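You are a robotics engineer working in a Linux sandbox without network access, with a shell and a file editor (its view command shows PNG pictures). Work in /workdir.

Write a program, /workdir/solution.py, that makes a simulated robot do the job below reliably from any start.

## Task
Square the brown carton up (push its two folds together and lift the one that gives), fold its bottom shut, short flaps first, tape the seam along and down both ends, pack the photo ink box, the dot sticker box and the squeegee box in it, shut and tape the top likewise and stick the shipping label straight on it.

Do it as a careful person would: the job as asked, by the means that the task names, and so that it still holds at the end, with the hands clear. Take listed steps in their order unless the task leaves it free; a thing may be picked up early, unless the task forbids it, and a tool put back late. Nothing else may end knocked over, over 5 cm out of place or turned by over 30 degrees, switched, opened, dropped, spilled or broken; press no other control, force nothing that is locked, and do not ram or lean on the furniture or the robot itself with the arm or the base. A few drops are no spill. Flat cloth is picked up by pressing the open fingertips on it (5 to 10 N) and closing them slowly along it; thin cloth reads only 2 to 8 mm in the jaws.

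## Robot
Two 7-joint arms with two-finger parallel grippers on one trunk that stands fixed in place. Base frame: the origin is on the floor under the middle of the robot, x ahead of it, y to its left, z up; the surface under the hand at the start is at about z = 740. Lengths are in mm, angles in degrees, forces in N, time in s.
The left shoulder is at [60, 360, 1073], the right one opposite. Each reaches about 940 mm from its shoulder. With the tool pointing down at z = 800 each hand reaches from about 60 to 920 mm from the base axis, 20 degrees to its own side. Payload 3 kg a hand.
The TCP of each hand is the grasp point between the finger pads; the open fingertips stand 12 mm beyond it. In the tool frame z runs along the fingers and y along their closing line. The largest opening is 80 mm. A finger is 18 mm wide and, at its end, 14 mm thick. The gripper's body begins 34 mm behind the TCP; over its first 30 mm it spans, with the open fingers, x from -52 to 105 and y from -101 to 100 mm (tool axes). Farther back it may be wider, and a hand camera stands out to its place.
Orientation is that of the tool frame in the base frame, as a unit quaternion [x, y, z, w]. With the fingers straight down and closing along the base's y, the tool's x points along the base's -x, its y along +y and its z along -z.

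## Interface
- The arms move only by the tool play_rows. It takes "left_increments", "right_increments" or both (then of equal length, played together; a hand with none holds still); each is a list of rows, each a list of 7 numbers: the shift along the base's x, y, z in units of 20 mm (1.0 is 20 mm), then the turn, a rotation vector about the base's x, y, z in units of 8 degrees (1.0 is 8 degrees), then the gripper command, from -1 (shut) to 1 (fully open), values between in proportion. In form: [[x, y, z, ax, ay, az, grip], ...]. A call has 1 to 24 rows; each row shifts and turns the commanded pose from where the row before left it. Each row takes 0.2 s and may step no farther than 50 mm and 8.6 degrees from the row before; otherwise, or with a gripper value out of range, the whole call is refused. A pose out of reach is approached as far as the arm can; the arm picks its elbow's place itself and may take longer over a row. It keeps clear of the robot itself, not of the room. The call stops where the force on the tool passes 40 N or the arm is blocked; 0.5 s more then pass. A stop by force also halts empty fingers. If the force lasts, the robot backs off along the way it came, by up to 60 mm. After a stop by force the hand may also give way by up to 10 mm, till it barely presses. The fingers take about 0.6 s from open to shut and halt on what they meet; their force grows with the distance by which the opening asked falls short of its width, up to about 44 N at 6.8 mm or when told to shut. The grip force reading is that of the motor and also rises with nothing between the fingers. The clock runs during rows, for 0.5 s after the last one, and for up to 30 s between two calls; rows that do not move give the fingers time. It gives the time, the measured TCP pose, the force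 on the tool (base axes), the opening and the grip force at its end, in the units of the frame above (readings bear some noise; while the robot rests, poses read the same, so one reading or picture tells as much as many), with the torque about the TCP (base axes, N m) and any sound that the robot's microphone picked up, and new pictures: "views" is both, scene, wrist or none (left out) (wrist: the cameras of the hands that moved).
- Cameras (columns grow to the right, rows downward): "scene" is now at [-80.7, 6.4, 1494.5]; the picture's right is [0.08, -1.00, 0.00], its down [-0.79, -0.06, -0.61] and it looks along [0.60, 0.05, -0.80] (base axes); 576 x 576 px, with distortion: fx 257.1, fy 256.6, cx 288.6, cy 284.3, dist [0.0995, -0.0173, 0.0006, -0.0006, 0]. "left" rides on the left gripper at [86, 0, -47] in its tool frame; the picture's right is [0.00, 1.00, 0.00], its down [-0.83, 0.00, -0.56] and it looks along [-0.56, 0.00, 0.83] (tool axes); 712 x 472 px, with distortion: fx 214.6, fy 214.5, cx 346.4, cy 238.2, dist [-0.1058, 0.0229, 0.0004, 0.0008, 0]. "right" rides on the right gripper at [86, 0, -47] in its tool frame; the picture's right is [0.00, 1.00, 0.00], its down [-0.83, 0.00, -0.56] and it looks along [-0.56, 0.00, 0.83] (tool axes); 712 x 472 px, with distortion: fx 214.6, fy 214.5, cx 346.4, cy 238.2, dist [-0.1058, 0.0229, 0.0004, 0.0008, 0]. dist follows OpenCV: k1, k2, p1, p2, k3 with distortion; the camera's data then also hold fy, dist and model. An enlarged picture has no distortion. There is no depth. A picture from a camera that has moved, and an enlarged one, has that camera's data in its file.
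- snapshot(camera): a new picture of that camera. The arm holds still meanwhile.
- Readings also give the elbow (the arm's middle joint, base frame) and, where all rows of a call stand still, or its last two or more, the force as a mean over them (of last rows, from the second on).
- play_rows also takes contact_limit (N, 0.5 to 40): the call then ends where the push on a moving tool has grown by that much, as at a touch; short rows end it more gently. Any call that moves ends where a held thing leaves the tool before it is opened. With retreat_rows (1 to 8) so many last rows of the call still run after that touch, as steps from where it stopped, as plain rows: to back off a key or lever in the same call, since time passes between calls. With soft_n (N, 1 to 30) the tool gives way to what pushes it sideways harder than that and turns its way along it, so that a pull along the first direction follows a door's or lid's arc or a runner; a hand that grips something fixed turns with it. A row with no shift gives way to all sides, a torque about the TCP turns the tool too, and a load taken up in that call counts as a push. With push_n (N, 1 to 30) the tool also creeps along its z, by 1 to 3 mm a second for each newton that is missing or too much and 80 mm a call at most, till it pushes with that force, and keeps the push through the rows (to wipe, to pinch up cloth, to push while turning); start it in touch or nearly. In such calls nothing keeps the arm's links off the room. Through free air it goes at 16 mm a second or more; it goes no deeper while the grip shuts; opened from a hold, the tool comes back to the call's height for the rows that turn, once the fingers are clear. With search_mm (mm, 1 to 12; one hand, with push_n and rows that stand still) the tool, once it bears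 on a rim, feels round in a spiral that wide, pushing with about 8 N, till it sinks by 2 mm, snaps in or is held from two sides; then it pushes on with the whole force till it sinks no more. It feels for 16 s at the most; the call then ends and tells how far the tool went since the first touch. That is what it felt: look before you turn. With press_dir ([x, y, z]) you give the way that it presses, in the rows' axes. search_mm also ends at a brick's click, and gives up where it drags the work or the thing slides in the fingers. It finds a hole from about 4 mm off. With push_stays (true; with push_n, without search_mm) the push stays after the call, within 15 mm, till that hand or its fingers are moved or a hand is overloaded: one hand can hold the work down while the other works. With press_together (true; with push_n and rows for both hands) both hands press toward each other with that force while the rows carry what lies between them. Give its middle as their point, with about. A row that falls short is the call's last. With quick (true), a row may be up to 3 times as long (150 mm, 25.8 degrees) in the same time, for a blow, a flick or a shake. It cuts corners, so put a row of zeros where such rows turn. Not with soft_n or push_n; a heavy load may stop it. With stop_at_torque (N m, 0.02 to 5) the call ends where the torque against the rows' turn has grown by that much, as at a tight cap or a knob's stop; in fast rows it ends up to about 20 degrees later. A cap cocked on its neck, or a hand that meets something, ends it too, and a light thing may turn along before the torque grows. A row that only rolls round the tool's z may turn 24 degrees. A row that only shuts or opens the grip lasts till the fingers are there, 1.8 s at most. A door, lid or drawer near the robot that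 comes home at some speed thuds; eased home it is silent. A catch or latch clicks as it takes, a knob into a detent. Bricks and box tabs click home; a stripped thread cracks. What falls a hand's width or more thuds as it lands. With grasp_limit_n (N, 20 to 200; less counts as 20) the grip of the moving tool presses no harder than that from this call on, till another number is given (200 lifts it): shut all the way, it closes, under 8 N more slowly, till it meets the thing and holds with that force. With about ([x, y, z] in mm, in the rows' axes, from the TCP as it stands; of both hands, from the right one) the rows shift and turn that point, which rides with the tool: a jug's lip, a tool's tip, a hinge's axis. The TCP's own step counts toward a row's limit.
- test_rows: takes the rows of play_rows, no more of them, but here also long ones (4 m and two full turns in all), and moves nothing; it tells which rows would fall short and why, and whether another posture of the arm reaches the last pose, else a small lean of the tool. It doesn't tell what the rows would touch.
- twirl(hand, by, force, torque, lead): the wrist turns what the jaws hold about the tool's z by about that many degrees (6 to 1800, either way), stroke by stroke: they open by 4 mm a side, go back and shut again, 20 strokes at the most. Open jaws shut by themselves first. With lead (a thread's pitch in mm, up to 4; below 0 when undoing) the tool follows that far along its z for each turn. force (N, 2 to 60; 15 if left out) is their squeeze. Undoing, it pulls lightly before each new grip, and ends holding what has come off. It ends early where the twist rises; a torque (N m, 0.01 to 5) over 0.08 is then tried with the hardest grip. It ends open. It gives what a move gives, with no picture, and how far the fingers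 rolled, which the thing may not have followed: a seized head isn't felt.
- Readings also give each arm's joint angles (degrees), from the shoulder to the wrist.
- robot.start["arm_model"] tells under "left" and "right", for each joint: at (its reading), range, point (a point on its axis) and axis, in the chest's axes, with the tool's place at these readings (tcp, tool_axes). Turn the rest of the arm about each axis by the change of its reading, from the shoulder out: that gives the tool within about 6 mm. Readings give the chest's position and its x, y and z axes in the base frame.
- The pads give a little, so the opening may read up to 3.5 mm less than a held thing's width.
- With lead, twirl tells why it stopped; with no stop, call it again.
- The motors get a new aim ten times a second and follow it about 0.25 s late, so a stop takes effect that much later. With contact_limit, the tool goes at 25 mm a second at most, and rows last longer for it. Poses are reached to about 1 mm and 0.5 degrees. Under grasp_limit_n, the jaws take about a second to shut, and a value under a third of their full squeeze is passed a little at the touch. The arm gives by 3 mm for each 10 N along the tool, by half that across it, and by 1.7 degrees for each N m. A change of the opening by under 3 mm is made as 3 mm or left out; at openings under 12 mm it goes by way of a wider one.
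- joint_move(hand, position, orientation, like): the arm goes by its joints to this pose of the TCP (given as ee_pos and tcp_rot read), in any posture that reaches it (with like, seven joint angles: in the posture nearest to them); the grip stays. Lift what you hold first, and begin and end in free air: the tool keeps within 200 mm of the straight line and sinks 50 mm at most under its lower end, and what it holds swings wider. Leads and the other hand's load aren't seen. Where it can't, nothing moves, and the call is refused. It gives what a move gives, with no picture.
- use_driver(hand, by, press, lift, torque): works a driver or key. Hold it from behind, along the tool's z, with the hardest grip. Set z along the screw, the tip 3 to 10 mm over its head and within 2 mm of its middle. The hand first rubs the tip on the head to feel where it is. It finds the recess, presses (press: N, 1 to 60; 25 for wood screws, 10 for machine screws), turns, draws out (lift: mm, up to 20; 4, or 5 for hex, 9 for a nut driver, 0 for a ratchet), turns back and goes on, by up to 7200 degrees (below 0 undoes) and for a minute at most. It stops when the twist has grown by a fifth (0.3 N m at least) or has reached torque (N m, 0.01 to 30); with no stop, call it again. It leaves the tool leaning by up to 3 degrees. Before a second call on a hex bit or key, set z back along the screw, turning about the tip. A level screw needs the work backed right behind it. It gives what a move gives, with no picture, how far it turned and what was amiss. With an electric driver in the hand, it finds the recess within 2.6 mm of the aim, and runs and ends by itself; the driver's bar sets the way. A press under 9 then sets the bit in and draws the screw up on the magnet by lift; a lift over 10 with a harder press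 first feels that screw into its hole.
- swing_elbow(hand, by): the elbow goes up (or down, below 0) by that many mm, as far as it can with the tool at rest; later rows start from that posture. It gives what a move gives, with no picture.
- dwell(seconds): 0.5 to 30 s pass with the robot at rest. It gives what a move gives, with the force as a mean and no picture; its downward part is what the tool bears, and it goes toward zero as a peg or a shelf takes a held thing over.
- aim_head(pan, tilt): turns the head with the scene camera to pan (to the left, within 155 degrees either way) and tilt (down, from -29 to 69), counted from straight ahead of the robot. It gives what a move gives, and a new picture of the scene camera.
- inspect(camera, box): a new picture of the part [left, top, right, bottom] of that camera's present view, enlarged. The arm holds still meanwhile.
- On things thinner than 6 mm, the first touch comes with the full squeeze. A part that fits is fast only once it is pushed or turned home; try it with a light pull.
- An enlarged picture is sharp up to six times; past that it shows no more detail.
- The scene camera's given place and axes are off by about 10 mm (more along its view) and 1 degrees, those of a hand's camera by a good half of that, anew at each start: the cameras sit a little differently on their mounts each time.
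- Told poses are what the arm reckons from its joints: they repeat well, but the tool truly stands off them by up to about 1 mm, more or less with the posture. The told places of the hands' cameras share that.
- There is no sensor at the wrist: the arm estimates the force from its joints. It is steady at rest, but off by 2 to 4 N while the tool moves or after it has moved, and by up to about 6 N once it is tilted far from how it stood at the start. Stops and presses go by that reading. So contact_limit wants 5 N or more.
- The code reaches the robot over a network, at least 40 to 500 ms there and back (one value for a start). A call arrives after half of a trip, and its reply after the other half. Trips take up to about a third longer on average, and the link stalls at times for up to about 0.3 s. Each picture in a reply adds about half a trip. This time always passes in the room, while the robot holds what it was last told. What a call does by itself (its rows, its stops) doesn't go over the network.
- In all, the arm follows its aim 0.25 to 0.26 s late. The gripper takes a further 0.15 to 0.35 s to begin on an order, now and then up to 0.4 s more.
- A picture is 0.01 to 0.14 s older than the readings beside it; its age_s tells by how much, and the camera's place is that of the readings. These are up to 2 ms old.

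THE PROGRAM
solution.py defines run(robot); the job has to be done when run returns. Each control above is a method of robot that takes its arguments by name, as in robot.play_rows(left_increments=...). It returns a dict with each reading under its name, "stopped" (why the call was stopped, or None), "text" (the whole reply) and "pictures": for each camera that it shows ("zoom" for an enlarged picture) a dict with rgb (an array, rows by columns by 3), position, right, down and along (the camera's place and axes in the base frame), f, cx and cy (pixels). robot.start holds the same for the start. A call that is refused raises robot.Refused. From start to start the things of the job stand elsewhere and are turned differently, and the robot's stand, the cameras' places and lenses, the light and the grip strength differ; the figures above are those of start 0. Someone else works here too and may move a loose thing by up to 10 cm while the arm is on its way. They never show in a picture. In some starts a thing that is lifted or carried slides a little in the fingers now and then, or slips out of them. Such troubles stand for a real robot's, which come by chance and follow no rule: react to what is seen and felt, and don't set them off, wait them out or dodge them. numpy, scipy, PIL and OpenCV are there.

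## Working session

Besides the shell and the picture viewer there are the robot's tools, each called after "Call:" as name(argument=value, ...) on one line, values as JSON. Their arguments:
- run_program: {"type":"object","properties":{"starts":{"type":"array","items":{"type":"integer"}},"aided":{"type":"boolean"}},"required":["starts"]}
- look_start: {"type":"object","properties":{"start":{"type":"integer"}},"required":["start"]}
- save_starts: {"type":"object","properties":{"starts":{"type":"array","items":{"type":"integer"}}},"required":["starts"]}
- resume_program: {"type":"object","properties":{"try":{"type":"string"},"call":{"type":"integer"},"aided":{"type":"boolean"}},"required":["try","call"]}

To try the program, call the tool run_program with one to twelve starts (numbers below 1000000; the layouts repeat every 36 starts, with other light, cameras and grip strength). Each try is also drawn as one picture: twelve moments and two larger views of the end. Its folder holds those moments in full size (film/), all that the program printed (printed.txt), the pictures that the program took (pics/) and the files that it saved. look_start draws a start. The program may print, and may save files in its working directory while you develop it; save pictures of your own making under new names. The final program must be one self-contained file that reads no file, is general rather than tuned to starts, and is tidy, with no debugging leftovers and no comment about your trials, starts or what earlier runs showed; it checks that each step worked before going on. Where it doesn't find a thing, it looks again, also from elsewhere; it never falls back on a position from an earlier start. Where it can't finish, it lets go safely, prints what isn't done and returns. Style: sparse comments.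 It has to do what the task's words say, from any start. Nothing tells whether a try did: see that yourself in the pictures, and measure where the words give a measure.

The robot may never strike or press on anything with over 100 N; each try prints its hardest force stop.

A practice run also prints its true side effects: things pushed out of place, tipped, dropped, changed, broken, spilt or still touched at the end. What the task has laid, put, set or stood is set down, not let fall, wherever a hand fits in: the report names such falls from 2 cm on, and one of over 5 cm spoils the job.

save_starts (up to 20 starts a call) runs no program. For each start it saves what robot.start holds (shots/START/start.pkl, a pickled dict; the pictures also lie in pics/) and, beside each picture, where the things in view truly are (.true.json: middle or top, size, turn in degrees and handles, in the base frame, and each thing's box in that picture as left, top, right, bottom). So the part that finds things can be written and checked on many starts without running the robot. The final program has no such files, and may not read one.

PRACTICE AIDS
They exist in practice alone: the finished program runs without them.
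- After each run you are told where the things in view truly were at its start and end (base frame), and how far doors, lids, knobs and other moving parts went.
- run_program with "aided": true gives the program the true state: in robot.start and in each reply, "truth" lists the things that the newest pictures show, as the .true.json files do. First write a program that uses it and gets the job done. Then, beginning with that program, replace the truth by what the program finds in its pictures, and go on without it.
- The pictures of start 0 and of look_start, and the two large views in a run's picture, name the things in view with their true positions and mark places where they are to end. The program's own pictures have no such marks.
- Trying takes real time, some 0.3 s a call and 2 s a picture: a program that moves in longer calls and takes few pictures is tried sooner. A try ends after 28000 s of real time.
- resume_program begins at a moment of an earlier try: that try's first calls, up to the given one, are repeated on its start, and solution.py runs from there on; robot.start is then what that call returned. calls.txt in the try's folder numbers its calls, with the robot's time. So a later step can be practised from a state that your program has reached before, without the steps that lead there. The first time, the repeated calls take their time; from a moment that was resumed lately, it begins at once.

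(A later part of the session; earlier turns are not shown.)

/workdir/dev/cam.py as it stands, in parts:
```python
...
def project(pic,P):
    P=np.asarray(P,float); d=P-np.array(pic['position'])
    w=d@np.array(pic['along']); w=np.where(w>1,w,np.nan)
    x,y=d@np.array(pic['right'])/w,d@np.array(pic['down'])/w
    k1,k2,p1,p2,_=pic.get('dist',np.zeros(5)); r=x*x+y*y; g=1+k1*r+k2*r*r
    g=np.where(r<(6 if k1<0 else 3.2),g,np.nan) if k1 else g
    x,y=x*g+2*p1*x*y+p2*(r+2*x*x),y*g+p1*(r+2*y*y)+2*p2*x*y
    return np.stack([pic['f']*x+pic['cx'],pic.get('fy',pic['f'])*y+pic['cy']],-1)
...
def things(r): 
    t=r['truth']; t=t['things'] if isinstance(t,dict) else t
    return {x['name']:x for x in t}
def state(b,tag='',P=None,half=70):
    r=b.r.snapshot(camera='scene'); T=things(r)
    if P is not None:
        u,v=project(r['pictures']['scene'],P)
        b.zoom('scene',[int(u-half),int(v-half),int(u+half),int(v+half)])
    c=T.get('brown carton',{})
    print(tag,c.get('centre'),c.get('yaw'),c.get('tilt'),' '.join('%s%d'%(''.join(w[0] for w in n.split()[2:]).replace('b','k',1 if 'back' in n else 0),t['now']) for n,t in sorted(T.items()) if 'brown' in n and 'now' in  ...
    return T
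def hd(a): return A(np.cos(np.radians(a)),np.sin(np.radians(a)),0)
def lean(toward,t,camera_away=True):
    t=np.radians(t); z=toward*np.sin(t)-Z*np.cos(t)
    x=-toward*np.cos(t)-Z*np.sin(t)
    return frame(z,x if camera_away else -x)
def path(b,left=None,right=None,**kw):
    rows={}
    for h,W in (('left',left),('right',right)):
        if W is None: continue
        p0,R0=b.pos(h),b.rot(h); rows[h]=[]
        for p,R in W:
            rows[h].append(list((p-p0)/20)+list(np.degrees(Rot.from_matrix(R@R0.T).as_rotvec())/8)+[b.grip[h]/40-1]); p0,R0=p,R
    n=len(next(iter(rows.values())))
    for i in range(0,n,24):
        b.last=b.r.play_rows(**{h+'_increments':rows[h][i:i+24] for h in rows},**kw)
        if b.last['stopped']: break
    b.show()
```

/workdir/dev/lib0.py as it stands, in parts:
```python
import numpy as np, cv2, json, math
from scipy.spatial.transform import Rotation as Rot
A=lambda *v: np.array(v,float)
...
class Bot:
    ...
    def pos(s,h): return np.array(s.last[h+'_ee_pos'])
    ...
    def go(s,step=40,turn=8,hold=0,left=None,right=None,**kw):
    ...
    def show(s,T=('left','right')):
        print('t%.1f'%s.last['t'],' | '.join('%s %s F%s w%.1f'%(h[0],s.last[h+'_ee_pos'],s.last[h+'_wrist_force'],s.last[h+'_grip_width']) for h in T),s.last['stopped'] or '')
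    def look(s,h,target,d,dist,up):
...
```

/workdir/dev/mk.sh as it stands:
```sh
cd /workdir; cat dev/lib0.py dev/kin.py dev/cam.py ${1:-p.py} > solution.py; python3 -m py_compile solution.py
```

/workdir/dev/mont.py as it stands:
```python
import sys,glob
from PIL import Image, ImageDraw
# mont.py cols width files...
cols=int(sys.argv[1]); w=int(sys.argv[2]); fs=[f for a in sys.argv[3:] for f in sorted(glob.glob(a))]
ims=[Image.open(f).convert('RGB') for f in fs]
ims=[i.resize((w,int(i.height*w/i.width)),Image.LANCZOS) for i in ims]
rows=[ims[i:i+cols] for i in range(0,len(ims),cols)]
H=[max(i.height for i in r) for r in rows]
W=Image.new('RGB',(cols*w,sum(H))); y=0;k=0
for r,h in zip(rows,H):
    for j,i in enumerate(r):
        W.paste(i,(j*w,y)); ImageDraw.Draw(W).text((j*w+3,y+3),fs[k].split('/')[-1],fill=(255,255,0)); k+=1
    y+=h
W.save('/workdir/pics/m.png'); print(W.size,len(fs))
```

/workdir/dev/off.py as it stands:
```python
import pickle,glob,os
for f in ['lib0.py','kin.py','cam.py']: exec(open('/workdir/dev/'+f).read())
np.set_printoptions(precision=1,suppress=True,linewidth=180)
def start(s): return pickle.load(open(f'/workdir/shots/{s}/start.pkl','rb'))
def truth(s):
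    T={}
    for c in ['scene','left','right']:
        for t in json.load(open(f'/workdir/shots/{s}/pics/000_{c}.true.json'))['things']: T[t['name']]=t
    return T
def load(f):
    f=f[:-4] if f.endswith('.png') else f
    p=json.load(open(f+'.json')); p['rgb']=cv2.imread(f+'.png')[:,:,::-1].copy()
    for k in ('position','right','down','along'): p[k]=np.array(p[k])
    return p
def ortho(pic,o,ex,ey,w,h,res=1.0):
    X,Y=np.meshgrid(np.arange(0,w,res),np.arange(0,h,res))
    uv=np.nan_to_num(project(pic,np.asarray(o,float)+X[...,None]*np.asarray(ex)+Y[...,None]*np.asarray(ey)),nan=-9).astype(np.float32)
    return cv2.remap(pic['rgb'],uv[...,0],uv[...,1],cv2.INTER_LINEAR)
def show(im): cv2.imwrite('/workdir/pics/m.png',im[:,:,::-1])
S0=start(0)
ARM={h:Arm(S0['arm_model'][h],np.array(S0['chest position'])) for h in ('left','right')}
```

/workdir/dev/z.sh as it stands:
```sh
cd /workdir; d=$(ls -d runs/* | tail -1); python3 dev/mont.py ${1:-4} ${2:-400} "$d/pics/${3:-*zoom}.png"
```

View /workdir/pics/m.png

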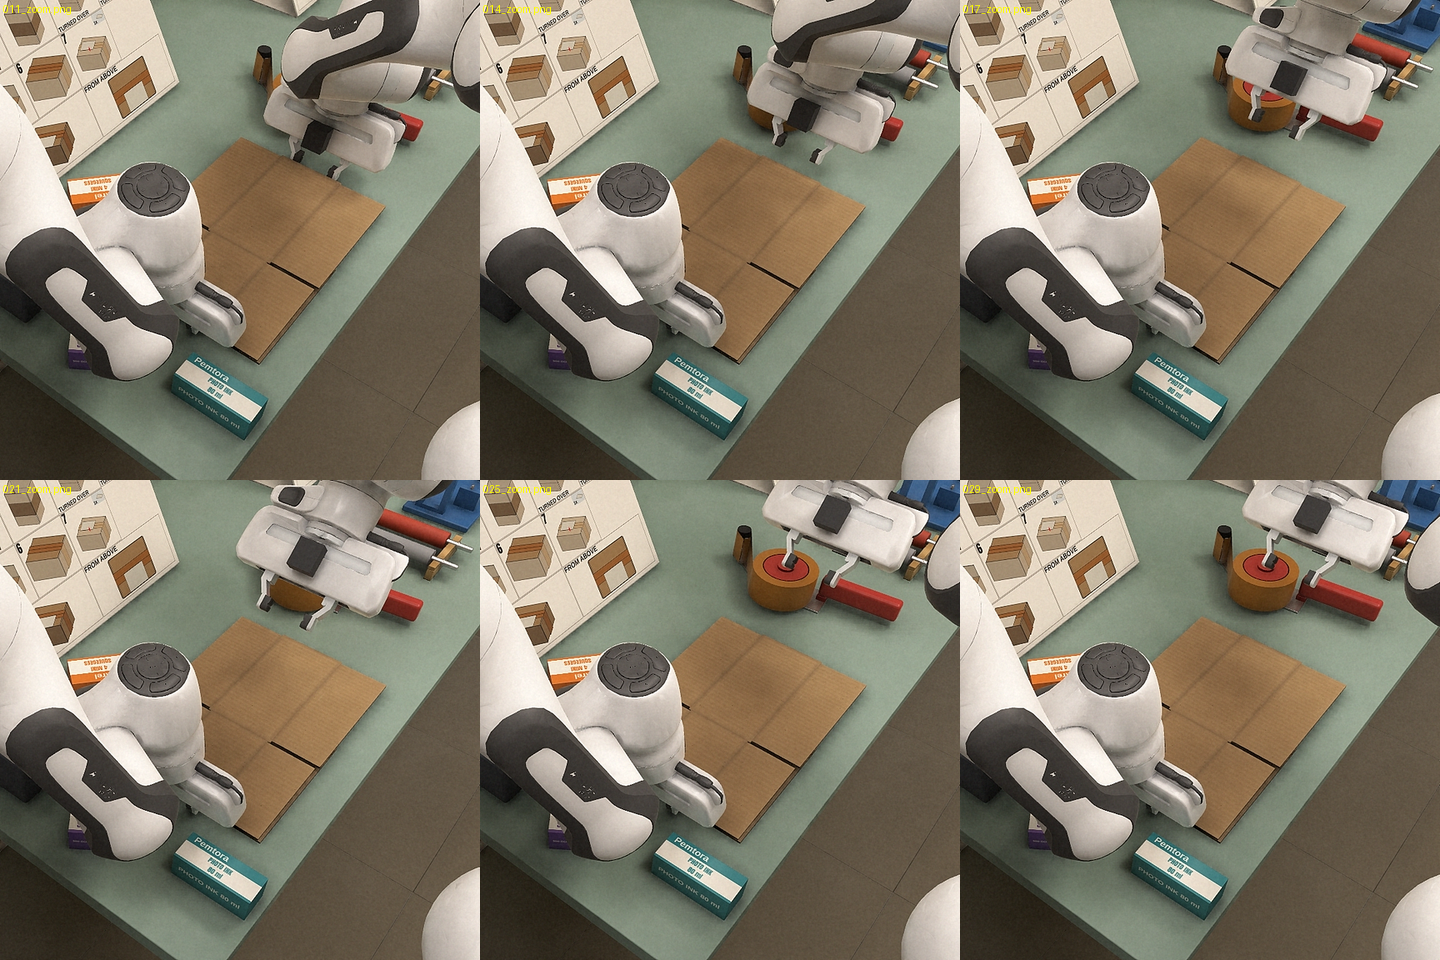

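```bash
cd /workdir; sed -i "s/print('t%.1f'%s.last\['t'\],/print('t%.1f r%.0f'%(s.last['t'],time.time()-T00),/; s/^import numpy as np, cv2, json, math/import numpy as np, cv2, json, math, time\nT00=time.time()/" dev/lib0.py
cat > p.py <<'E'
def run(robot):
    b=Bot(robot)
    T=things(robot.start)
    C=A(*T['brown carton']['centre'][:2],740); u=hd(T['brown carton']['yaw']); v=np.cross(Z,u)
    RL,RR=lean(u,0),lean(-u,10)
    b.go(left=(C-u*122+Z*60,RL,50),right=(C+u*275+Z*60,RR,50))
    b.go(left=(C-u*122+Z*13,RL),right=(C+u*275+Z*14.5,RR))
    b.go(left=(C-u*116+Z*13,RL),right=(C+u*268+Z*14.5,RR),hold=1)
    for i in range(5):
        b.go(right=(b.pos('right')-u*1.5+Z*1.5,RR),hold=1)
        if b.last['right_wrist_force']@u>6: break
    state(b,'touch')
    p=b.pos('right'); print((p-C)@u)
    piv=C+u*105+Z*4
    r=(p-piv)@u; 
    for a0,a1 in [(0,12),(12,45),(45,88)]:
        W=[(p+u*(r*np.cos(a)-r-3)+Z*r*np.sin(a),lean(-u,10+np.degrees(a)*0.4)) for a in np.radians(np.arange(a0+3,a1+1,3))]
        path(b,right=W)
        T=state(b,'a%d'%a1,C+u*75 if a0 else None)
        if T['brown carton back wall']['now']>175: return
    b.go(right=(b.pos('right')+u*120,),step=12,hold=3)
    state(b,'rel',C+u*75)
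    b.show()
    b.last=robot.dwell(seconds=10)
    b.show()
    state(b,'rel')
    b.show()
E
sh dev/mk.sh
```

```text
(no output)
```

Call:
run_program(starts=[1], aided=true)

```text
start 1: the program ran to its end; ended at 16 s after 11 calls; force stops 1, the hardest at 40 N; side effects: order is still touched; order back is still touched; order left is still touched; picture: runs/009_start1/film.png
truly, at the start (base frame, mm): brown carton middle [562.0, -244.0, 742.0], turned -45.0 degrees; photo ink box middle [346.0, -192.0, 761.0], turned -134.0 degrees; brown carton inside top [531.0, -275.0, 818.0], turned -45.0 degrees; dot sticker box middle [436.0, -50.0, 759.0], turned -100.0 degrees; squeegee box middle [716.0, -85.0, 752.0], turned 94.0 degrees; shipping label middle [548.0, 11.0, 815.0], turned -45.0 degrees; label feeder middle [566.0, 29.0, 777.0], turned -45.0 degrees; brown carton back bottom flap middle [605.0, -413.0, 751.0], turned to 0.0 degrees (shut 90.0, open 0.0); brown carton front bottom flap middle [499.0, -307.0, 742.0], turned to 0.0 degrees (shut 90.0, open 0.0); brown carton left bottom flap middle [481.0, -283.0, 748.0], turned to 0.0 degrees (shut 90.0, open 0.0); brown carton left top flap middle [601.0, -163.0, 748.0], turned to 0.0 degrees (shut 90.0, open 0.0); brown carton back wall middle [668.0, -350.0, 751.0], turned to 178.0 degrees (shut 90.0, open 0.0); brown carton front top flap middle [625.0, -181.0, 742.0], turned to 0.0 degrees (shut 90.0, open 0.0); light switch rocker middle [872.0, 165.0, 1193.0], turned to 7.0 degrees (shut -7.0, open 7.0); brown carton left wall middle [541.0, -223.0, 748.0], turned to 2.0 degrees (shut 90.0, open 0.0); carton leaflet middle [915.0, -40.0, 873.0], turned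 -45.0 degrees
truly, at the end (base frame, mm): brown carton middle [558.0, -240.0, 752.0], turned -45.0 degrees; photo ink box middle [346.0, -192.0, 761.0], turned -134.0 degrees; brown carton inside top [521.0, -266.0, 829.0], turned -45.0 degrees; dot sticker box middle [436.0, -50.0, 759.0], turned -100.0 degrees; squeegee box middle [716.0, -85.0, 752.0], turned 94.0 degrees; shipping label middle [548.0, 11.0, 815.0], turned -45.0 degrees; brown carton left wall middle [537.0, -219.0, 756.0], turned to 2.0 degrees (shut 90.0, open 0.0); brown carton right wall middle [685.0, -367.0, 773.0], turned to 2.0 degrees (shut 90.0, open 0.0); brown carton back wall middle [663.0, -345.0, 777.0], turned to 178.0 degrees (shut 90.0, open 0.0); brown carton left bottom flap middle [476.0, -279.0, 756.0], turned to 0.0 degrees (shut 90.0, open 0.0); brown carton left top flap middle [597.0, -159.0, 756.0], turned to 0.0 degrees (shut 90.0, open 0.0); brown carton right bottom flap middle [624.0, -427.0, 773.0], turned to -0.0 degrees (shut 90.0, open 0.0); brown carton right top flap middle [745.0, -307.0, 773.0], turned to -0.0 degrees (shut 90.0, open 0.0); brown carton front bottom flap middle [495.0, -303.0, 752.0], turned to 0.0 degrees (shut 90.0, open 0.0); brown carton front top flap middle [621.0, -178.0, 752.0], turned to 0.0 degrees (shut 90.0, open 0.0); brown carton back bottom flap middle [600.0, -408.0, 777.0], turned to 0.0 degrees (shut 90.0, open 0.0)
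truly, parts that move: brown carton back bottom flap turns from 90 (shut) to 0 (open) degrees: 0 at the start, 0 to 0 on the way, 0 at the end; brown carton front bottom flap turns from 90 (shut) to 0 (open) degrees: 0 at the start, 0 to 0 on the way, 0 at the end; brown carton left bottom flap turns from 90 (shut) to 0 (open) degrees: 0 at the start, 0 to 0 on the way, 0 at the end; brown carton left top flap turns from 90 (shut) to 0 (open) degrees: 0 at the start, 0 to 0 on the way, 0 at the end; brown carton back wall turns from 90 (shut) to 0 (open) degrees: 178 at the start, 178 to 178 on the way, 178 at the end; brown carton front top flap turns from 90 (shut) to 0 (open) degrees: 0 at the start, 0 to 0 on the way, 0 at the end; light switch rocker turns from -7 (shut) to 7 (open) degrees: 7 at the start, 7 to 7 on the way, 7 at the end; brown carton left wall turns from 90 (shut) to 0 (open) degrees: 2 at the start, 2 to 2 on the way, 2 at the end
t4.2 r5 l [476.4, -158.3, 800.5] F[1.2, 1.7, 0.0] w50.0 | r [756.9, -438.4, 800.3] F[0.4, 0.1, -0.3] w50.0 
t5.8 r7 l [474.5, -156.9, 752.7] F[1.7, -0.3, -0.4] w50.0 | r [756.7, -439.0, 754.2] F[-0.2, 0.9, 1.9] w50.0 stopped in row 2 (left hand): the force on the tool passed its limit at 40 N (the readings are from after the stop); the commanded pose is now the measured one
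t7.0 r9 l [479.5, -162.0, 752.6] F[1.5, 0.3, -1.4] w50.0 | r [750.9, -433.6, 754.8] F[-1.4, -0.7, 1.4] w50.0 
t8.2 r11 r [749.7, -432.3, 755.5] F[-0.6, -0.5, 1.8] w50.0 
t9.4 r12 r [748.8, -431.1, 757.5] F[-0.7, -0.5, 1.7] w50.0 
t10.6 r14 r [748.2, -430.0, 759.2] F[-0.2, -0.6, 0.7] w50.0 
t11.8 r16 r [747.2, -429.7, 760.3] F[1.8, -1.9, 0.3] w50.0 
t13.0 r19 r [746.3, -429.4, 762.5] F[4.5, -2.9, 0.2] w50.0 
touch [559.0, -241.0, 742.0] -45.0 0 kbf0 ktf0 kw178 fbf0 ftf0 lbf0 ltf0 lw2
261.41737700466655
t15.0 r25 l [478.0, -160.4, 752.5] F[-5.7, 8.2, 2.8] w50.0 | r [743.3, -427.9, 796.8] F[6.9, -7.0, 0.6] w50.0 
a12 [558.0, -240.0, 752.0] -45.0 6 kbf0 ktf0 kw178 fbf0 ftf0 lbf0 ltf0 lw2
```

```bash
cd /workdir; sh dev/z.sh 3 480
```

```text
Traceback (most recent call last):
    fh = fp.fileno()
         ^^^^^^^^^
AttributeError: '_idat' object has no attribute 'fileno'

During handling of the above exception, another exception occurred:

Traceback (most recent call last):
  File "/workdir/dev/mont.py", line 14, in <module>
    W.save('/workdir/pics/m.png'); print(W.size,len(fs))
    ~~~~~~^^^^^^^^^^^^^^^^^^^^^^^
ValueError: cannot write empty image
```

View /workdir/pics/m.png

```bash
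cd /workdir; cat > dev/lib0.py <<'E'
import numpy as np, cv2, json, math, time
T00=time.time()
from scipy.spatial.transform import Rotation as Rot
A=lambda *v: np.array(v,float)
def unit(v):
    v=np.asarray(v,float); return v/np.linalg.norm(v)
def Rz(a): return Rot.from_euler('z',a,degrees=True).as_matrix()
def Rax(ax,a): return Rot.from_rotvec(unit(ax)*np.radians(a)).as_matrix()
def frame(z,x):
    z=unit(z); x=unit(np.asarray(x,float)-z*np.dot(x,z)); return np.column_stack([x,np.cross(z,x),z])
DOWN=frame([0,0,-1],[-1,0,0])
def ease(n):
    w=np.minimum(1,np.minimum((np.arange(n)+1)/2.0,(n-np.arange(n)-0.5)/2.5)); return np.cumsum(w)/w.sum()
class Bot:
    def __init__(s,robot):
        s.r=robot; s.last=robot.start
        if 'left_ee_pos' not in s.last: s.last=robot.dwell(seconds=0.5)
        s.grip={h:s.last[h+'_grip_width'] for h in ('left','right')}
        s.cmd={h:(s.pos(h),s.rot(h)) for h in ('left','right')}
        s.n=0; s.quiet=False
    def pos(s,h): return np.array(s.last[h+'_ee_pos'])
    def rot(s,h): return Rot.from_quat(s.last[h+'_tcp_rot']).as_matrix()
    def force(s,h): return np.array(s.last[h+'_wrist_force'])
    def play(s,W,**kw):
        rows={}
        for h,w in W.items():
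            p0,R0=s.cmd[h]; rows[h]=[]
            for p,R,*g in w:
                if g and g[0] is not None: s.grip[h]=g[0]
                rows[h].append(list((p-p0)/20)+list(np.degrees(Rot.from_matrix(R@R0.T).as_rotvec())/8)+[float(np.clip(s.grip[h]/40-1,-1,1))]); p0,R0=p,R
            s.cmd[h]=(p0,R0)
        n=len(next(iter(rows.values())))
        for i in range(0,n,24):
            s.last=s.r.play_rows(**{h+'_increments':rows[h][i:i+24] for h in rows},**kw)
            if s.last['stopped']: break
        for h in W:
            if s.last['stopped'] or np.linalg.norm(s.pos(h)-s.cmd[h][0])>14 or 'push_n' in kw or 'soft_n' in kw: s.cmd[h]=(s.pos(h),s.rot(h))
        if not s.quiet or s.last['stopped']: s.show(W)
        return s.last
    def go(s,left=None,right=None,step=45,turn=8.4,hold=0,**kw):
        T={}
        for h,t in (('left',left),('right',right)):
            if t is None: continue
            p,R,g=(list(t)+[None,None])[:3]; p0,R0=s.cmd[h]
            T[h]=(p0,R0,(p0 if p is None else np.asarray(p,float))-p0,Rot.from_matrix((R0 if R is None else R)@R0.T).as_rotvec(),g)
        need=max(max(np.linalg.norm(t[2])/step,np.degrees(np.linalg.norm(t[3]))/turn) for t in T.values())
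        n=1
        while np.diff(np.r_[0,ease(n)]).max()*need>1 or (n<3 and need*step>6): n+=1
        f=np.r_[ease(n),np.ones(hold)]
        return s.play({h:[(p0+d*k,Rot.from_rotvec(rv*k).as_matrix()@R0,g) for k in f] for h,(p0,R0,d,rv,g) in T.items()},**kw)
    def show(s,T=('left','right')):
        print('t%.1f'%s.last['t'],' | '.join('%s %s F%s w%.0f'%(h[0],s.last[h+'_ee_pos'],np.round(s.last[h+'_wrist_force']).astype(int),s.last[h+'_grip_width']) for h in T),(s.last['stopped'] or '')[:70])
    def zoom(s,cam,box): return s.r.inspect(camera=cam,box=box)['pictures']['zoom']
    def snap(s,cam): return s.r.snapshot(camera=cam)['pictures'][cam]
E
python3 - <<'E'
s=open('/workdir/dev/cam.py').read()
s=s[:s.index('def path(b')]
s=s.replace("""    r=b.r.snapshot(camera='scene'); T=things(r)
    if P is not None:
        u,v=project(r['pictures']['scene'],P)
        b.zoom('scene',[int(u-half),int(v-half),int(u+half),int(v+half)])
""","""    if P is not None and hasattr(b,'scene'):
        u,v=project(b.scene,P)
        r=b.r.inspect(camera='scene',box=[int(u-half),int(v-half),int(u+half),int(v+half)])
    else:
        r=b.r.snapshot(camera='scene'); b.scene=r['pictures']['scene']
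        if P is not None: return state(b,tag,P,half)
    T=things(r)
""")
open('/workdir/dev/cam.py','w').write(s)
E
cat > p.py <<'E'
def run(robot):
    b=Bot(robot); b.scene=robot.start['pictures']['scene']
    try: print(open('/workdir/dev/mk.sh').read()[:10])
    except Exception as e: print(e)
    T=things(robot.start)
    C=A(*T['brown carton']['centre'][:2],740); u=hd(T['brown carton']['yaw']); v=np.cross(Z,u)
    RL,RR=lean(u,0),lean(-u,10)
    b.quiet=True
    b.go(left=(C-u*124+Z*40,RL,50),right=(C+u*275+Z*40,RR,50))
    b.go(left=(C-u*122+Z*13.5,RL),right=(C+u*275+Z*15,RR),step=10)
    b.go(left=(C-u*114+Z*13.5,RL),right=(C+u*266+Z*15,RR),step=4)
    b.quiet=False
    b.go(right=(C+u*262+Z*20,RR),step=2)
    for i in range(9):
        b.go(right=(b.cmd['right'][0]-u*1.5+Z*1.5,RR))
        T=state(b,'sq',C+u*75) if i%2 else None
        if T and T['brown carton back wall']['now']<176: break
    else: return
    p=b.pos('right'); print((p-C)@u)
    piv=C+u*105+Z*4
    r=np.linalg.norm(p-piv); a=np.degrees(np.arcsin((p-piv)[2]/r)); print(r,a)
    for a0,a1 in [(a,45),(45,90)]:
        W=[(piv+(r-1)*(u*np.cos(a)+Z*np.sin(a)),lean(-u,10+np.degrees(a)*0.4)) for a in np.radians(np.linspace(a0,a1,12)[1:])]
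        b.play({'right':W})
        T=state(b,'a%d'%a1,C+u*75)
        if T['brown carton back wall']['now']>175: return
    b.go(right=(b.pos('right')+u*120,),step=15)
    state(b,'rel',C+u*75)
    b.last=robot.dwell(seconds=5)
    state(b,'rel',C+u*75)
E
sh dev/mk.sh
```

```text
(no output)
```

Call:
run_program(starts=[1], aided=true)

```text
start 1: the program ran to its end; ended at 31 s after 18 calls; force stops 1, the hardest at 40 N; side effects: none; picture: runs/010_start1/film.png
truly, at the start (base frame, mm): brown carton middle [562.0, -244.0, 742.0], turned -45.0 degrees; photo ink box middle [346.0, -192.0, 761.0], turned -134.0 degrees; brown carton inside top [531.0, -275.0, 818.0], turned -45.0 degrees; dot sticker box middle [436.0, -50.0, 759.0], turned -100.0 degrees; squeegee box middle [716.0, -85.0, 752.0], turned 94.0 degrees; shipping label middle [548.0, 11.0, 815.0], turned -45.0 degrees; label feeder middle [566.0, 29.0, 777.0], turned -45.0 degrees; brown carton back bottom flap middle [605.0, -413.0, 751.0], turned to 0.0 degrees (shut 90.0, open 0.0); brown carton front bottom flap middle [499.0, -307.0, 742.0], turned to 0.0 degrees (shut 90.0, open 0.0); brown carton left bottom flap middle [481.0, -283.0, 748.0], turned to 0.0 degrees (shut 90.0, open 0.0); brown carton left top flap middle [601.0, -163.0, 748.0], turned to 0.0 degrees (shut 90.0, open 0.0); brown carton back wall middle [668.0, -350.0, 751.0], turned to 178.0 degrees (shut 90.0, open 0.0); brown carton front top flap middle [625.0, -181.0, 742.0], turned to 0.0 degrees (shut 90.0, open 0.0); light switch rocker middle [872.0, 165.0, 1193.0], turned to 7.0 degrees (shut -7.0, open 7.0); brown carton left wall middle [541.0, -223.0, 748.0], turned to 2.0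 degrees (shut 90.0, open 0.0); carton leaflet middle [915.0, -40.0, 873.0], turned -45.0 degrees
truly, at the end (base frame, mm): brown carton middle [594.0, -275.0, 742.0], turned -45.0 degrees; photo ink box middle [346.0, -192.0, 761.0], turned -134.0 degrees; brown carton inside top [562.0, -306.0, 818.0], turned -45.0 degrees; dot sticker box middle [436.0, -50.0, 759.0], turned -100.0 degrees; squeegee box middle [716.0, -85.0, 752.0], turned 94.0 degrees; shipping label middle [548.0, 11.0, 815.0], turned -45.0 degrees; brown carton back wall middle [671.0, -353.0, 848.0], turned to 137.1 degrees (shut 90.0, open 0.0); brown carton left wall middle [557.0, -239.0, 796.0], turned to 42.9 degrees (shut 90.0, open 0.0); brown carton right wall middle [708.0, -389.0, 793.0], turned to 42.9 degrees (shut 90.0, open 0.0); brown carton back bottom flap middle [608.0, -415.0, 848.0], turned to 0.0 degrees (shut 90.0, open 0.0); brown carton left bottom flap middle [497.0, -299.0, 796.0], turned to 0.0 degrees (shut 90.0, open 0.0); brown carton left top flap middle [618.0, -179.0, 796.0], turned to 0.0 degrees (shut 90.0, open 0.0); brown carton right bottom flap middle [647.0, -449.0, 793.0], turned to -0.0 degrees (shut 90.0, open 0.0); brown carton back top flap middle [734.0, -290.0, 848.0], turned to 0.0 degrees (shut 90.0, open 0.0); brown carton right top flap middle [768.0, -329.0, 793.0], turned to -0.0 degrees (shut 90.0, open 0.0); brown carton front bottom flap middle [531.0, -338.0, 742.0], turned to 0.2 degrees (shut 90.0, open 0.0)
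truly, parts that move: brown carton back bottom flap turns from 90 (shut) to 0 (open) degrees: 0 at the start, 0 to 0 on the way, 0 at the end; brown carton front bottom flap turns from 90 (shut) to 0 (open) degrees: 0 at the start, 0 to 0.2 on the way, 0.2 at the end; brown carton left bottom flap turns from 90 (shut) to 0 (open) degrees: 0 at the start, 0 to 0 on the way, 0 at the end; brown carton left top flap turns from 90 (shut) to 0 (open) degrees: 0 at the start, 0 to 0 on the way, 0 at the end; brown carton back wall turns from 90 (shut) to 0 (open) degrees: 178 at the start, 80.1 to 178 on the way, 137.1 at the end; brown carton front top flap turns from 90 (shut) to 0 (open) degrees: 0 at the start, 0 to 0.1 on the way, 0.1 at the end; light switch rocker turns from -7 (shut) to 7 (open) degrees: 7 at the start, 7 to 7 on the way, 7 at the end; brown carton left wall turns from 90 (shut) to 0 (open) degrees: 2 at the start, 2 to 99.9 on the way, 42.9 at the end
cd /workdi
t9.5 r [748.2, -430.5, 761.0] F[ 3 -3  0] w50 
t10.6 r [747.5, -429.7, 763.7] F[ 4 -5  0] w50 
t11.5 r [746.9, -429.9, 764.9] F[ 6 -6  0] w50 
sq [560.0, -242.0, 744.0] -45.0 1 kbf0 ktf0 kw178 fbf0 ftf0 lbf0 ltf0 lw2
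t13.0 r [746.2, -429.4, 767.2] F[ 7 -6  0] w50 
t14.0 r [745.9, -428.7, 769.5] F[ 8 -7  1] w50 
sq [559.0, -242.0, 742.0] -45.0 0 kbf0 ktf0 kw173 fbf0 ftf0 lbf0 ltf0 lw6
260.63955954536135
157.71570148680217 9.304616301386922
t17.4 r [716.1, -398.0, 859.6] F[ 4 -4  5] w50 
a45 [561.0, -243.0, 742.0] -45.0 0 kbf0 ktf0 kw132 fbf0 ftf0 lbf0 ltf0 lw47 rbf0
t20.6 r [663.8, -346.2, 903.2] F[0 2 3] w50 stopped in row 10 (right hand): the force on the tool passed its limit
a90 [603.0, -284.0, 742.0] -45.0 0 kbf0 ktf0 kw80 fbf0 ftf0 lbf0 ltf0 lw99 rbf0
t23.7 r [741.3, -425.9, 901.7] F[-3  2  0] w50 
rel [594.0, -275.0, 742.0] -45.0 0 kbf0 ktf0 kw137 fbf0 ftf0 lbf0 ltf0 lw42 rbf0 rw42
rel [594.0, -275.0, 742.0] -45.0 0 kbf0 ktf0 kw137 fbf0 ftf0 lbf0 ltf0 lw42 rbf0 rw42
```

```bash
cd /workdir; sh dev/z.sh 4 400
```

```text
(1600, 800) 6
```

View /workdir/pics/m.png

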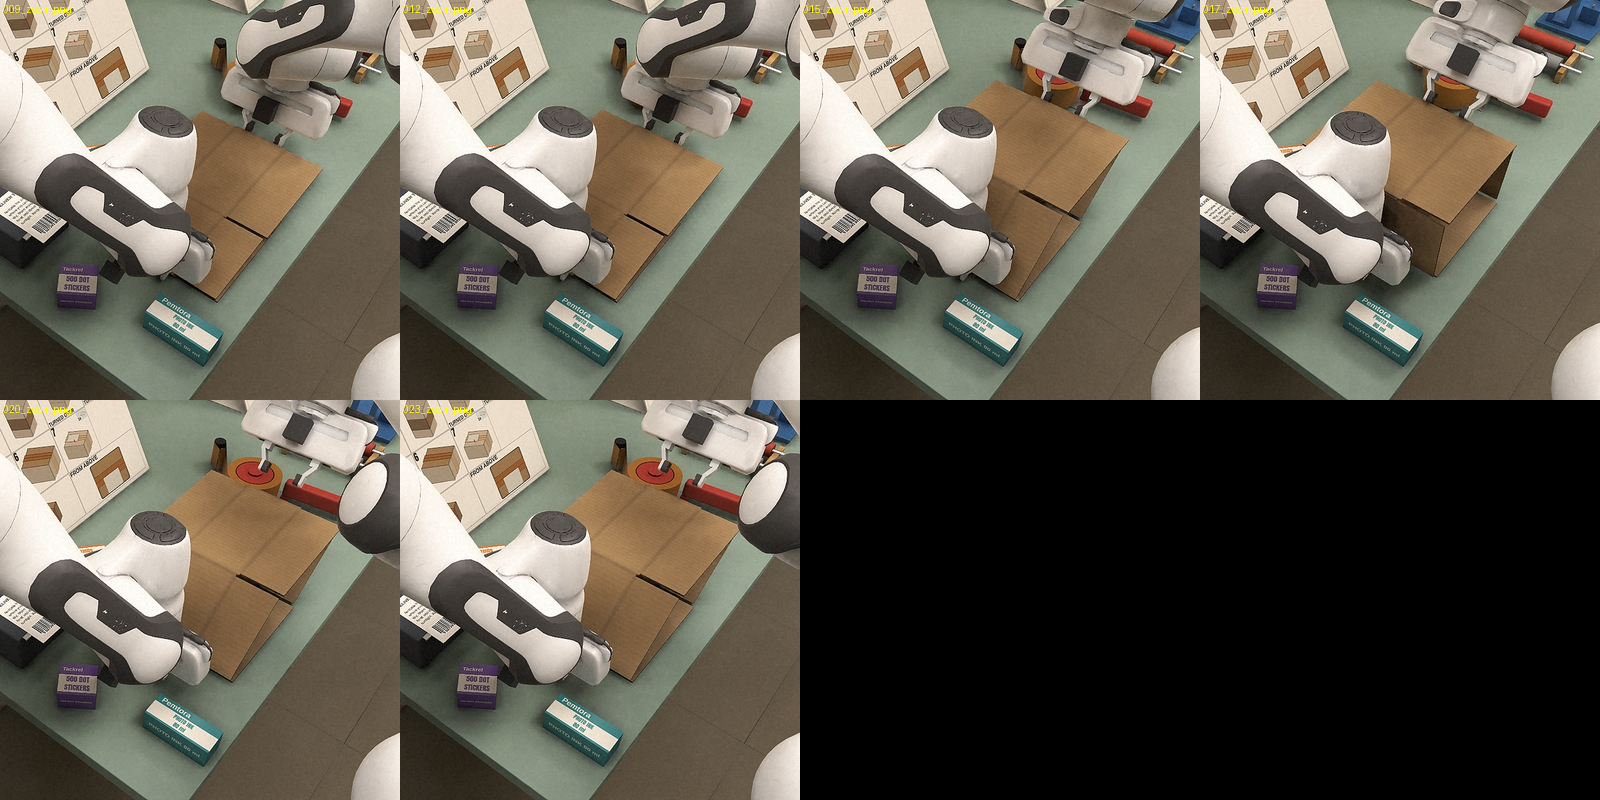

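```bash
cd /workdir
python3 - <<'E'
exec(open('/workdir/dev/off.py').read())
u=A(1,-1,0)/2**.5; v=A(1,1,0)/2**.5
import matplotlib
E
python3 - <<'E'
exec(open('/workdir/dev/off.py').read())
u=A(1,-1,0)/2**.5; v=A(1,1,0)/2**.5
tiles=[];TC={}
for s in range(36):
    p=start(s)['pictures']['scene']; O=A(205,-23,740)
    im=ortho(p,O-u*200-v*200,u,v,1200,1000,2.0)
    f=im.astype(float); g=(f[...,1]-f[...,0])/(f.sum(2)+30)
    g=cv2.GaussianBlur(g,(0,0),1.5)
    gu=np.diff(g,axis=1); gv=np.diff(g,axis=0)
    cu=np.argmax(np.clip(gu[170:300,:220],-.004,.004).sum(0))*2-200+1; cv=np.argmax(np.clip(gv[:220,200:450],-.004,.004).sum(1))*2-200+1
    T=truth(s); C=O+u*cu+v*cv; TC[s]=C.tolist()
    def f(n):
        if n not in T: return '      -       '
        d=np.array(T[n]['centre'])-C; return '%4d %4d %4d'%(d@u,d@v,(T[n]['yaw']+45+90)%180-90)
    print('%2d'%s,'%4d %4d'%(cu,cv),C[:2].round(),' | '.join(f(n) for n in ['brown carton','label feeder','photo ink box','dot sticker box','squeegee box','carton leaflet']))
    t=ortho(p,C-u*50+v*620,u,-v,900,700,2.75); cv2.putText(t,str(s),(5,15),0,0.5,(255,255,0)); tiles.append(t)
show(np.vstack([np.hstack(tiles[i:i+6]) for i in range(0,36,6)]))
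json.dump(TC,open('dev/tc.json','w'))
E
```

```text
 0   -3  -11 [195. -29.]  312  206    0 |  121  402    0 |  104   94  -15 |  164  247   17 |  245  390   -8 |  416  601    0
 1  107  -89 [ 218. -162.]  301  185    0 |  111  381    0 |  112   69  -89 |   75  233  -55 |  298  406  -41 |  407  579    0
 2  107  -91 [ 216. -163.]  294  154    8 |  122  370   19 |   88   97  -33 |   97  200  -69 |  294  393  -27 |  385  592   -1
 3  -47  109 [249.  87.]  334  187  -23 |   97  404   15 |  147  219   59 |   43  274   78 |  461  388   52 |       -       
 4   67   25 [270. -53.]  280  168   -9 |  101  367    0 |   58   73    7 |   87  246   70 |  300  397   -9 |  396  564    0
 5   67  -27 [233. -89.]  233  232    3 |   87  406    9 |   58  115  -80 |   53  266   25 |  311  409   -2 |  389  564    4
 6   63    7 [254. -63.]  270  224    1 |   96  492  -15 |   69  181  -42 |   78  342   37 |  375  489  -60 |       -       
 7   11    7 [218. -26.]  244  130    5 |  112  372    2 |   90  117   81 |   75  229  -66 |  362  404  -49 |  346  587   -1
 8   79  -17 [249. -91.]  321  147    3 |   92  335    7 |  103   53   53 |   48  164   66 |  295  351   31 |       -       
 9   77  175 [383.  46.]  325   61   -3 |  133  261    4 |  139   24  -30 |  159  135  -42 |  256  305  -85 |       -       
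10   25   69 [271.   8.]  291  157   11 |   95  428    6 |   88   87   42 |   95  214   77 |  238  363   81 |  388  570    0
11   83  -45 [ 232. -114.]  334  124   10 |  136  336   -9 |  143   60  -34 |  140  177  -49 |  483  366  -22 |  374  584    3
12   97   27 [293. -72.]  339  154  -16 |  135  342   -8 |  143   81  -67 |  102  200  -24 |  304  380    2 |  389  561   -2
13   53  -23 [226. -77.]  330  160   13 |  107  378   13 |   86   93   20 |  110  245  -50 |  263  368  -87 |       -       
14   43   29 [256. -33.]  326  227  -18 |   97  444   -5 |  123  168  -45 |  151  296  -14 |  433  449  -16 |       -       
15   13    5 [218. -29.]  291  177    6 |  105  439    0 |  100  108   13 |   78  233  -54 |  373  405   49 |       -       
16  -19    1 [192.  -9.]  342  163   13 |  133  338  -20 |   57  116  -82 |  144  173  -29 |  393  385   67 |  381  559    2
17   -3   19 [216.  -7.]  324  168  -21 |  128  360    0 |  114  101  -41 |  156  240   -4 |  412  362   45 |  370  573    0
18   -1   75 [257.  31.]  317  173  -17 |  112  410    5 |  109   84  -13 |  107  202  -79 |  421  354  -70 |       -       
19    3   71 [257.  25.]  340  138   10 |  124  320   -1 |  120  186   78 |   74   66  -25 |  327  370  -12 |  345  553   -1
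20  133   -7 [ 294. -122.]  319  144    2 |  110  374    6 |  125   90   -4 |  142  248    5 |  340  410   59 |       -       
21   97   25 [291. -74.]  315  137   26 |  108  310   -8 |   91   70    9 |   84  169  -48 |  269  395    8 |       -       
22   35  -49 [195. -82.]  348  191   32 |  130  348   -4 |  148  128    1 |  141  213  -10 |  276  396   14 |  447  582    4
23  117   -1 [ 287. -106.]  320  201   -3 |  139  389  -33 |   90  116  -19 |  146  224  -37 |  385  412  -44 |  385  597    0
24  103   61 [321. -53.]  312  120   24 |  174  406    2 |   59   97   76 |  123  226  -66 |  331  357  -23 |       -       
25  103   39 [305. -68.]  298  119   24 |   94  360  -12 |  105   77   50 |   92  178   84 |  321  353  -13 |       -       
26   95  -19 [ 259. -104.]  318  128    6 |  144  365   30 |  126   57   -8 |   93  183  -67 |  308  352  -57 |       -       
27   33   -5 [225. -50.]  333  201   -3 |  127  429   -4 |  131  166  -17 |  130  274  -26 |  319  415  -51 |       -       
28  105    7 [284. -92.]  322  196   11 |  128  383   17 |  101   83   -8 |  112  249   73 |  283  401   72 |       -       
29   47   21 [253. -41.]  330  219   -6 |  106  330    2 |  132   96  -48 |  165  203  -84 |  247  403  -51 |       -       
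30   85  -59 [ 223. -125.]  324  205    0 |  134  401    0 |  159  138   -4 |   60  293  -75 |  357  416  -12 |  428  599    0
31  101    5 [280. -91.]  328  179   -8 |  113  398   -7 |   92   92  -71 |  139  267   48 |  412  407   64 |       -       
32   95  -35 [ 247. -115.]  361  178  -18 |  163  395    7 |  117  146  -12 |  160  257  -23 |  392  404   80 |  381  582    2
33   93  -45 [ 239. -121.]       -        |  126  387    0 |   66  108  -87 |  167  195   -5 |  399  390    5 |       -       
34  111   -3 [ 281. -104.]  281  191  -20 |  156  402    3 |   68  143   77 |  104  261   -8 |  366  389  -51 |       -       
35  -67   53 [195.  62.]  358  181   23 |  100  419    0 |  109   82  -45 |  133  263  -50 |  276  378   -9 |       -       Traceback (most recent call last):
  File "<stdin>", line 3, in <module>
ModuleNotFoundError: No module named 'matplotlib'
```

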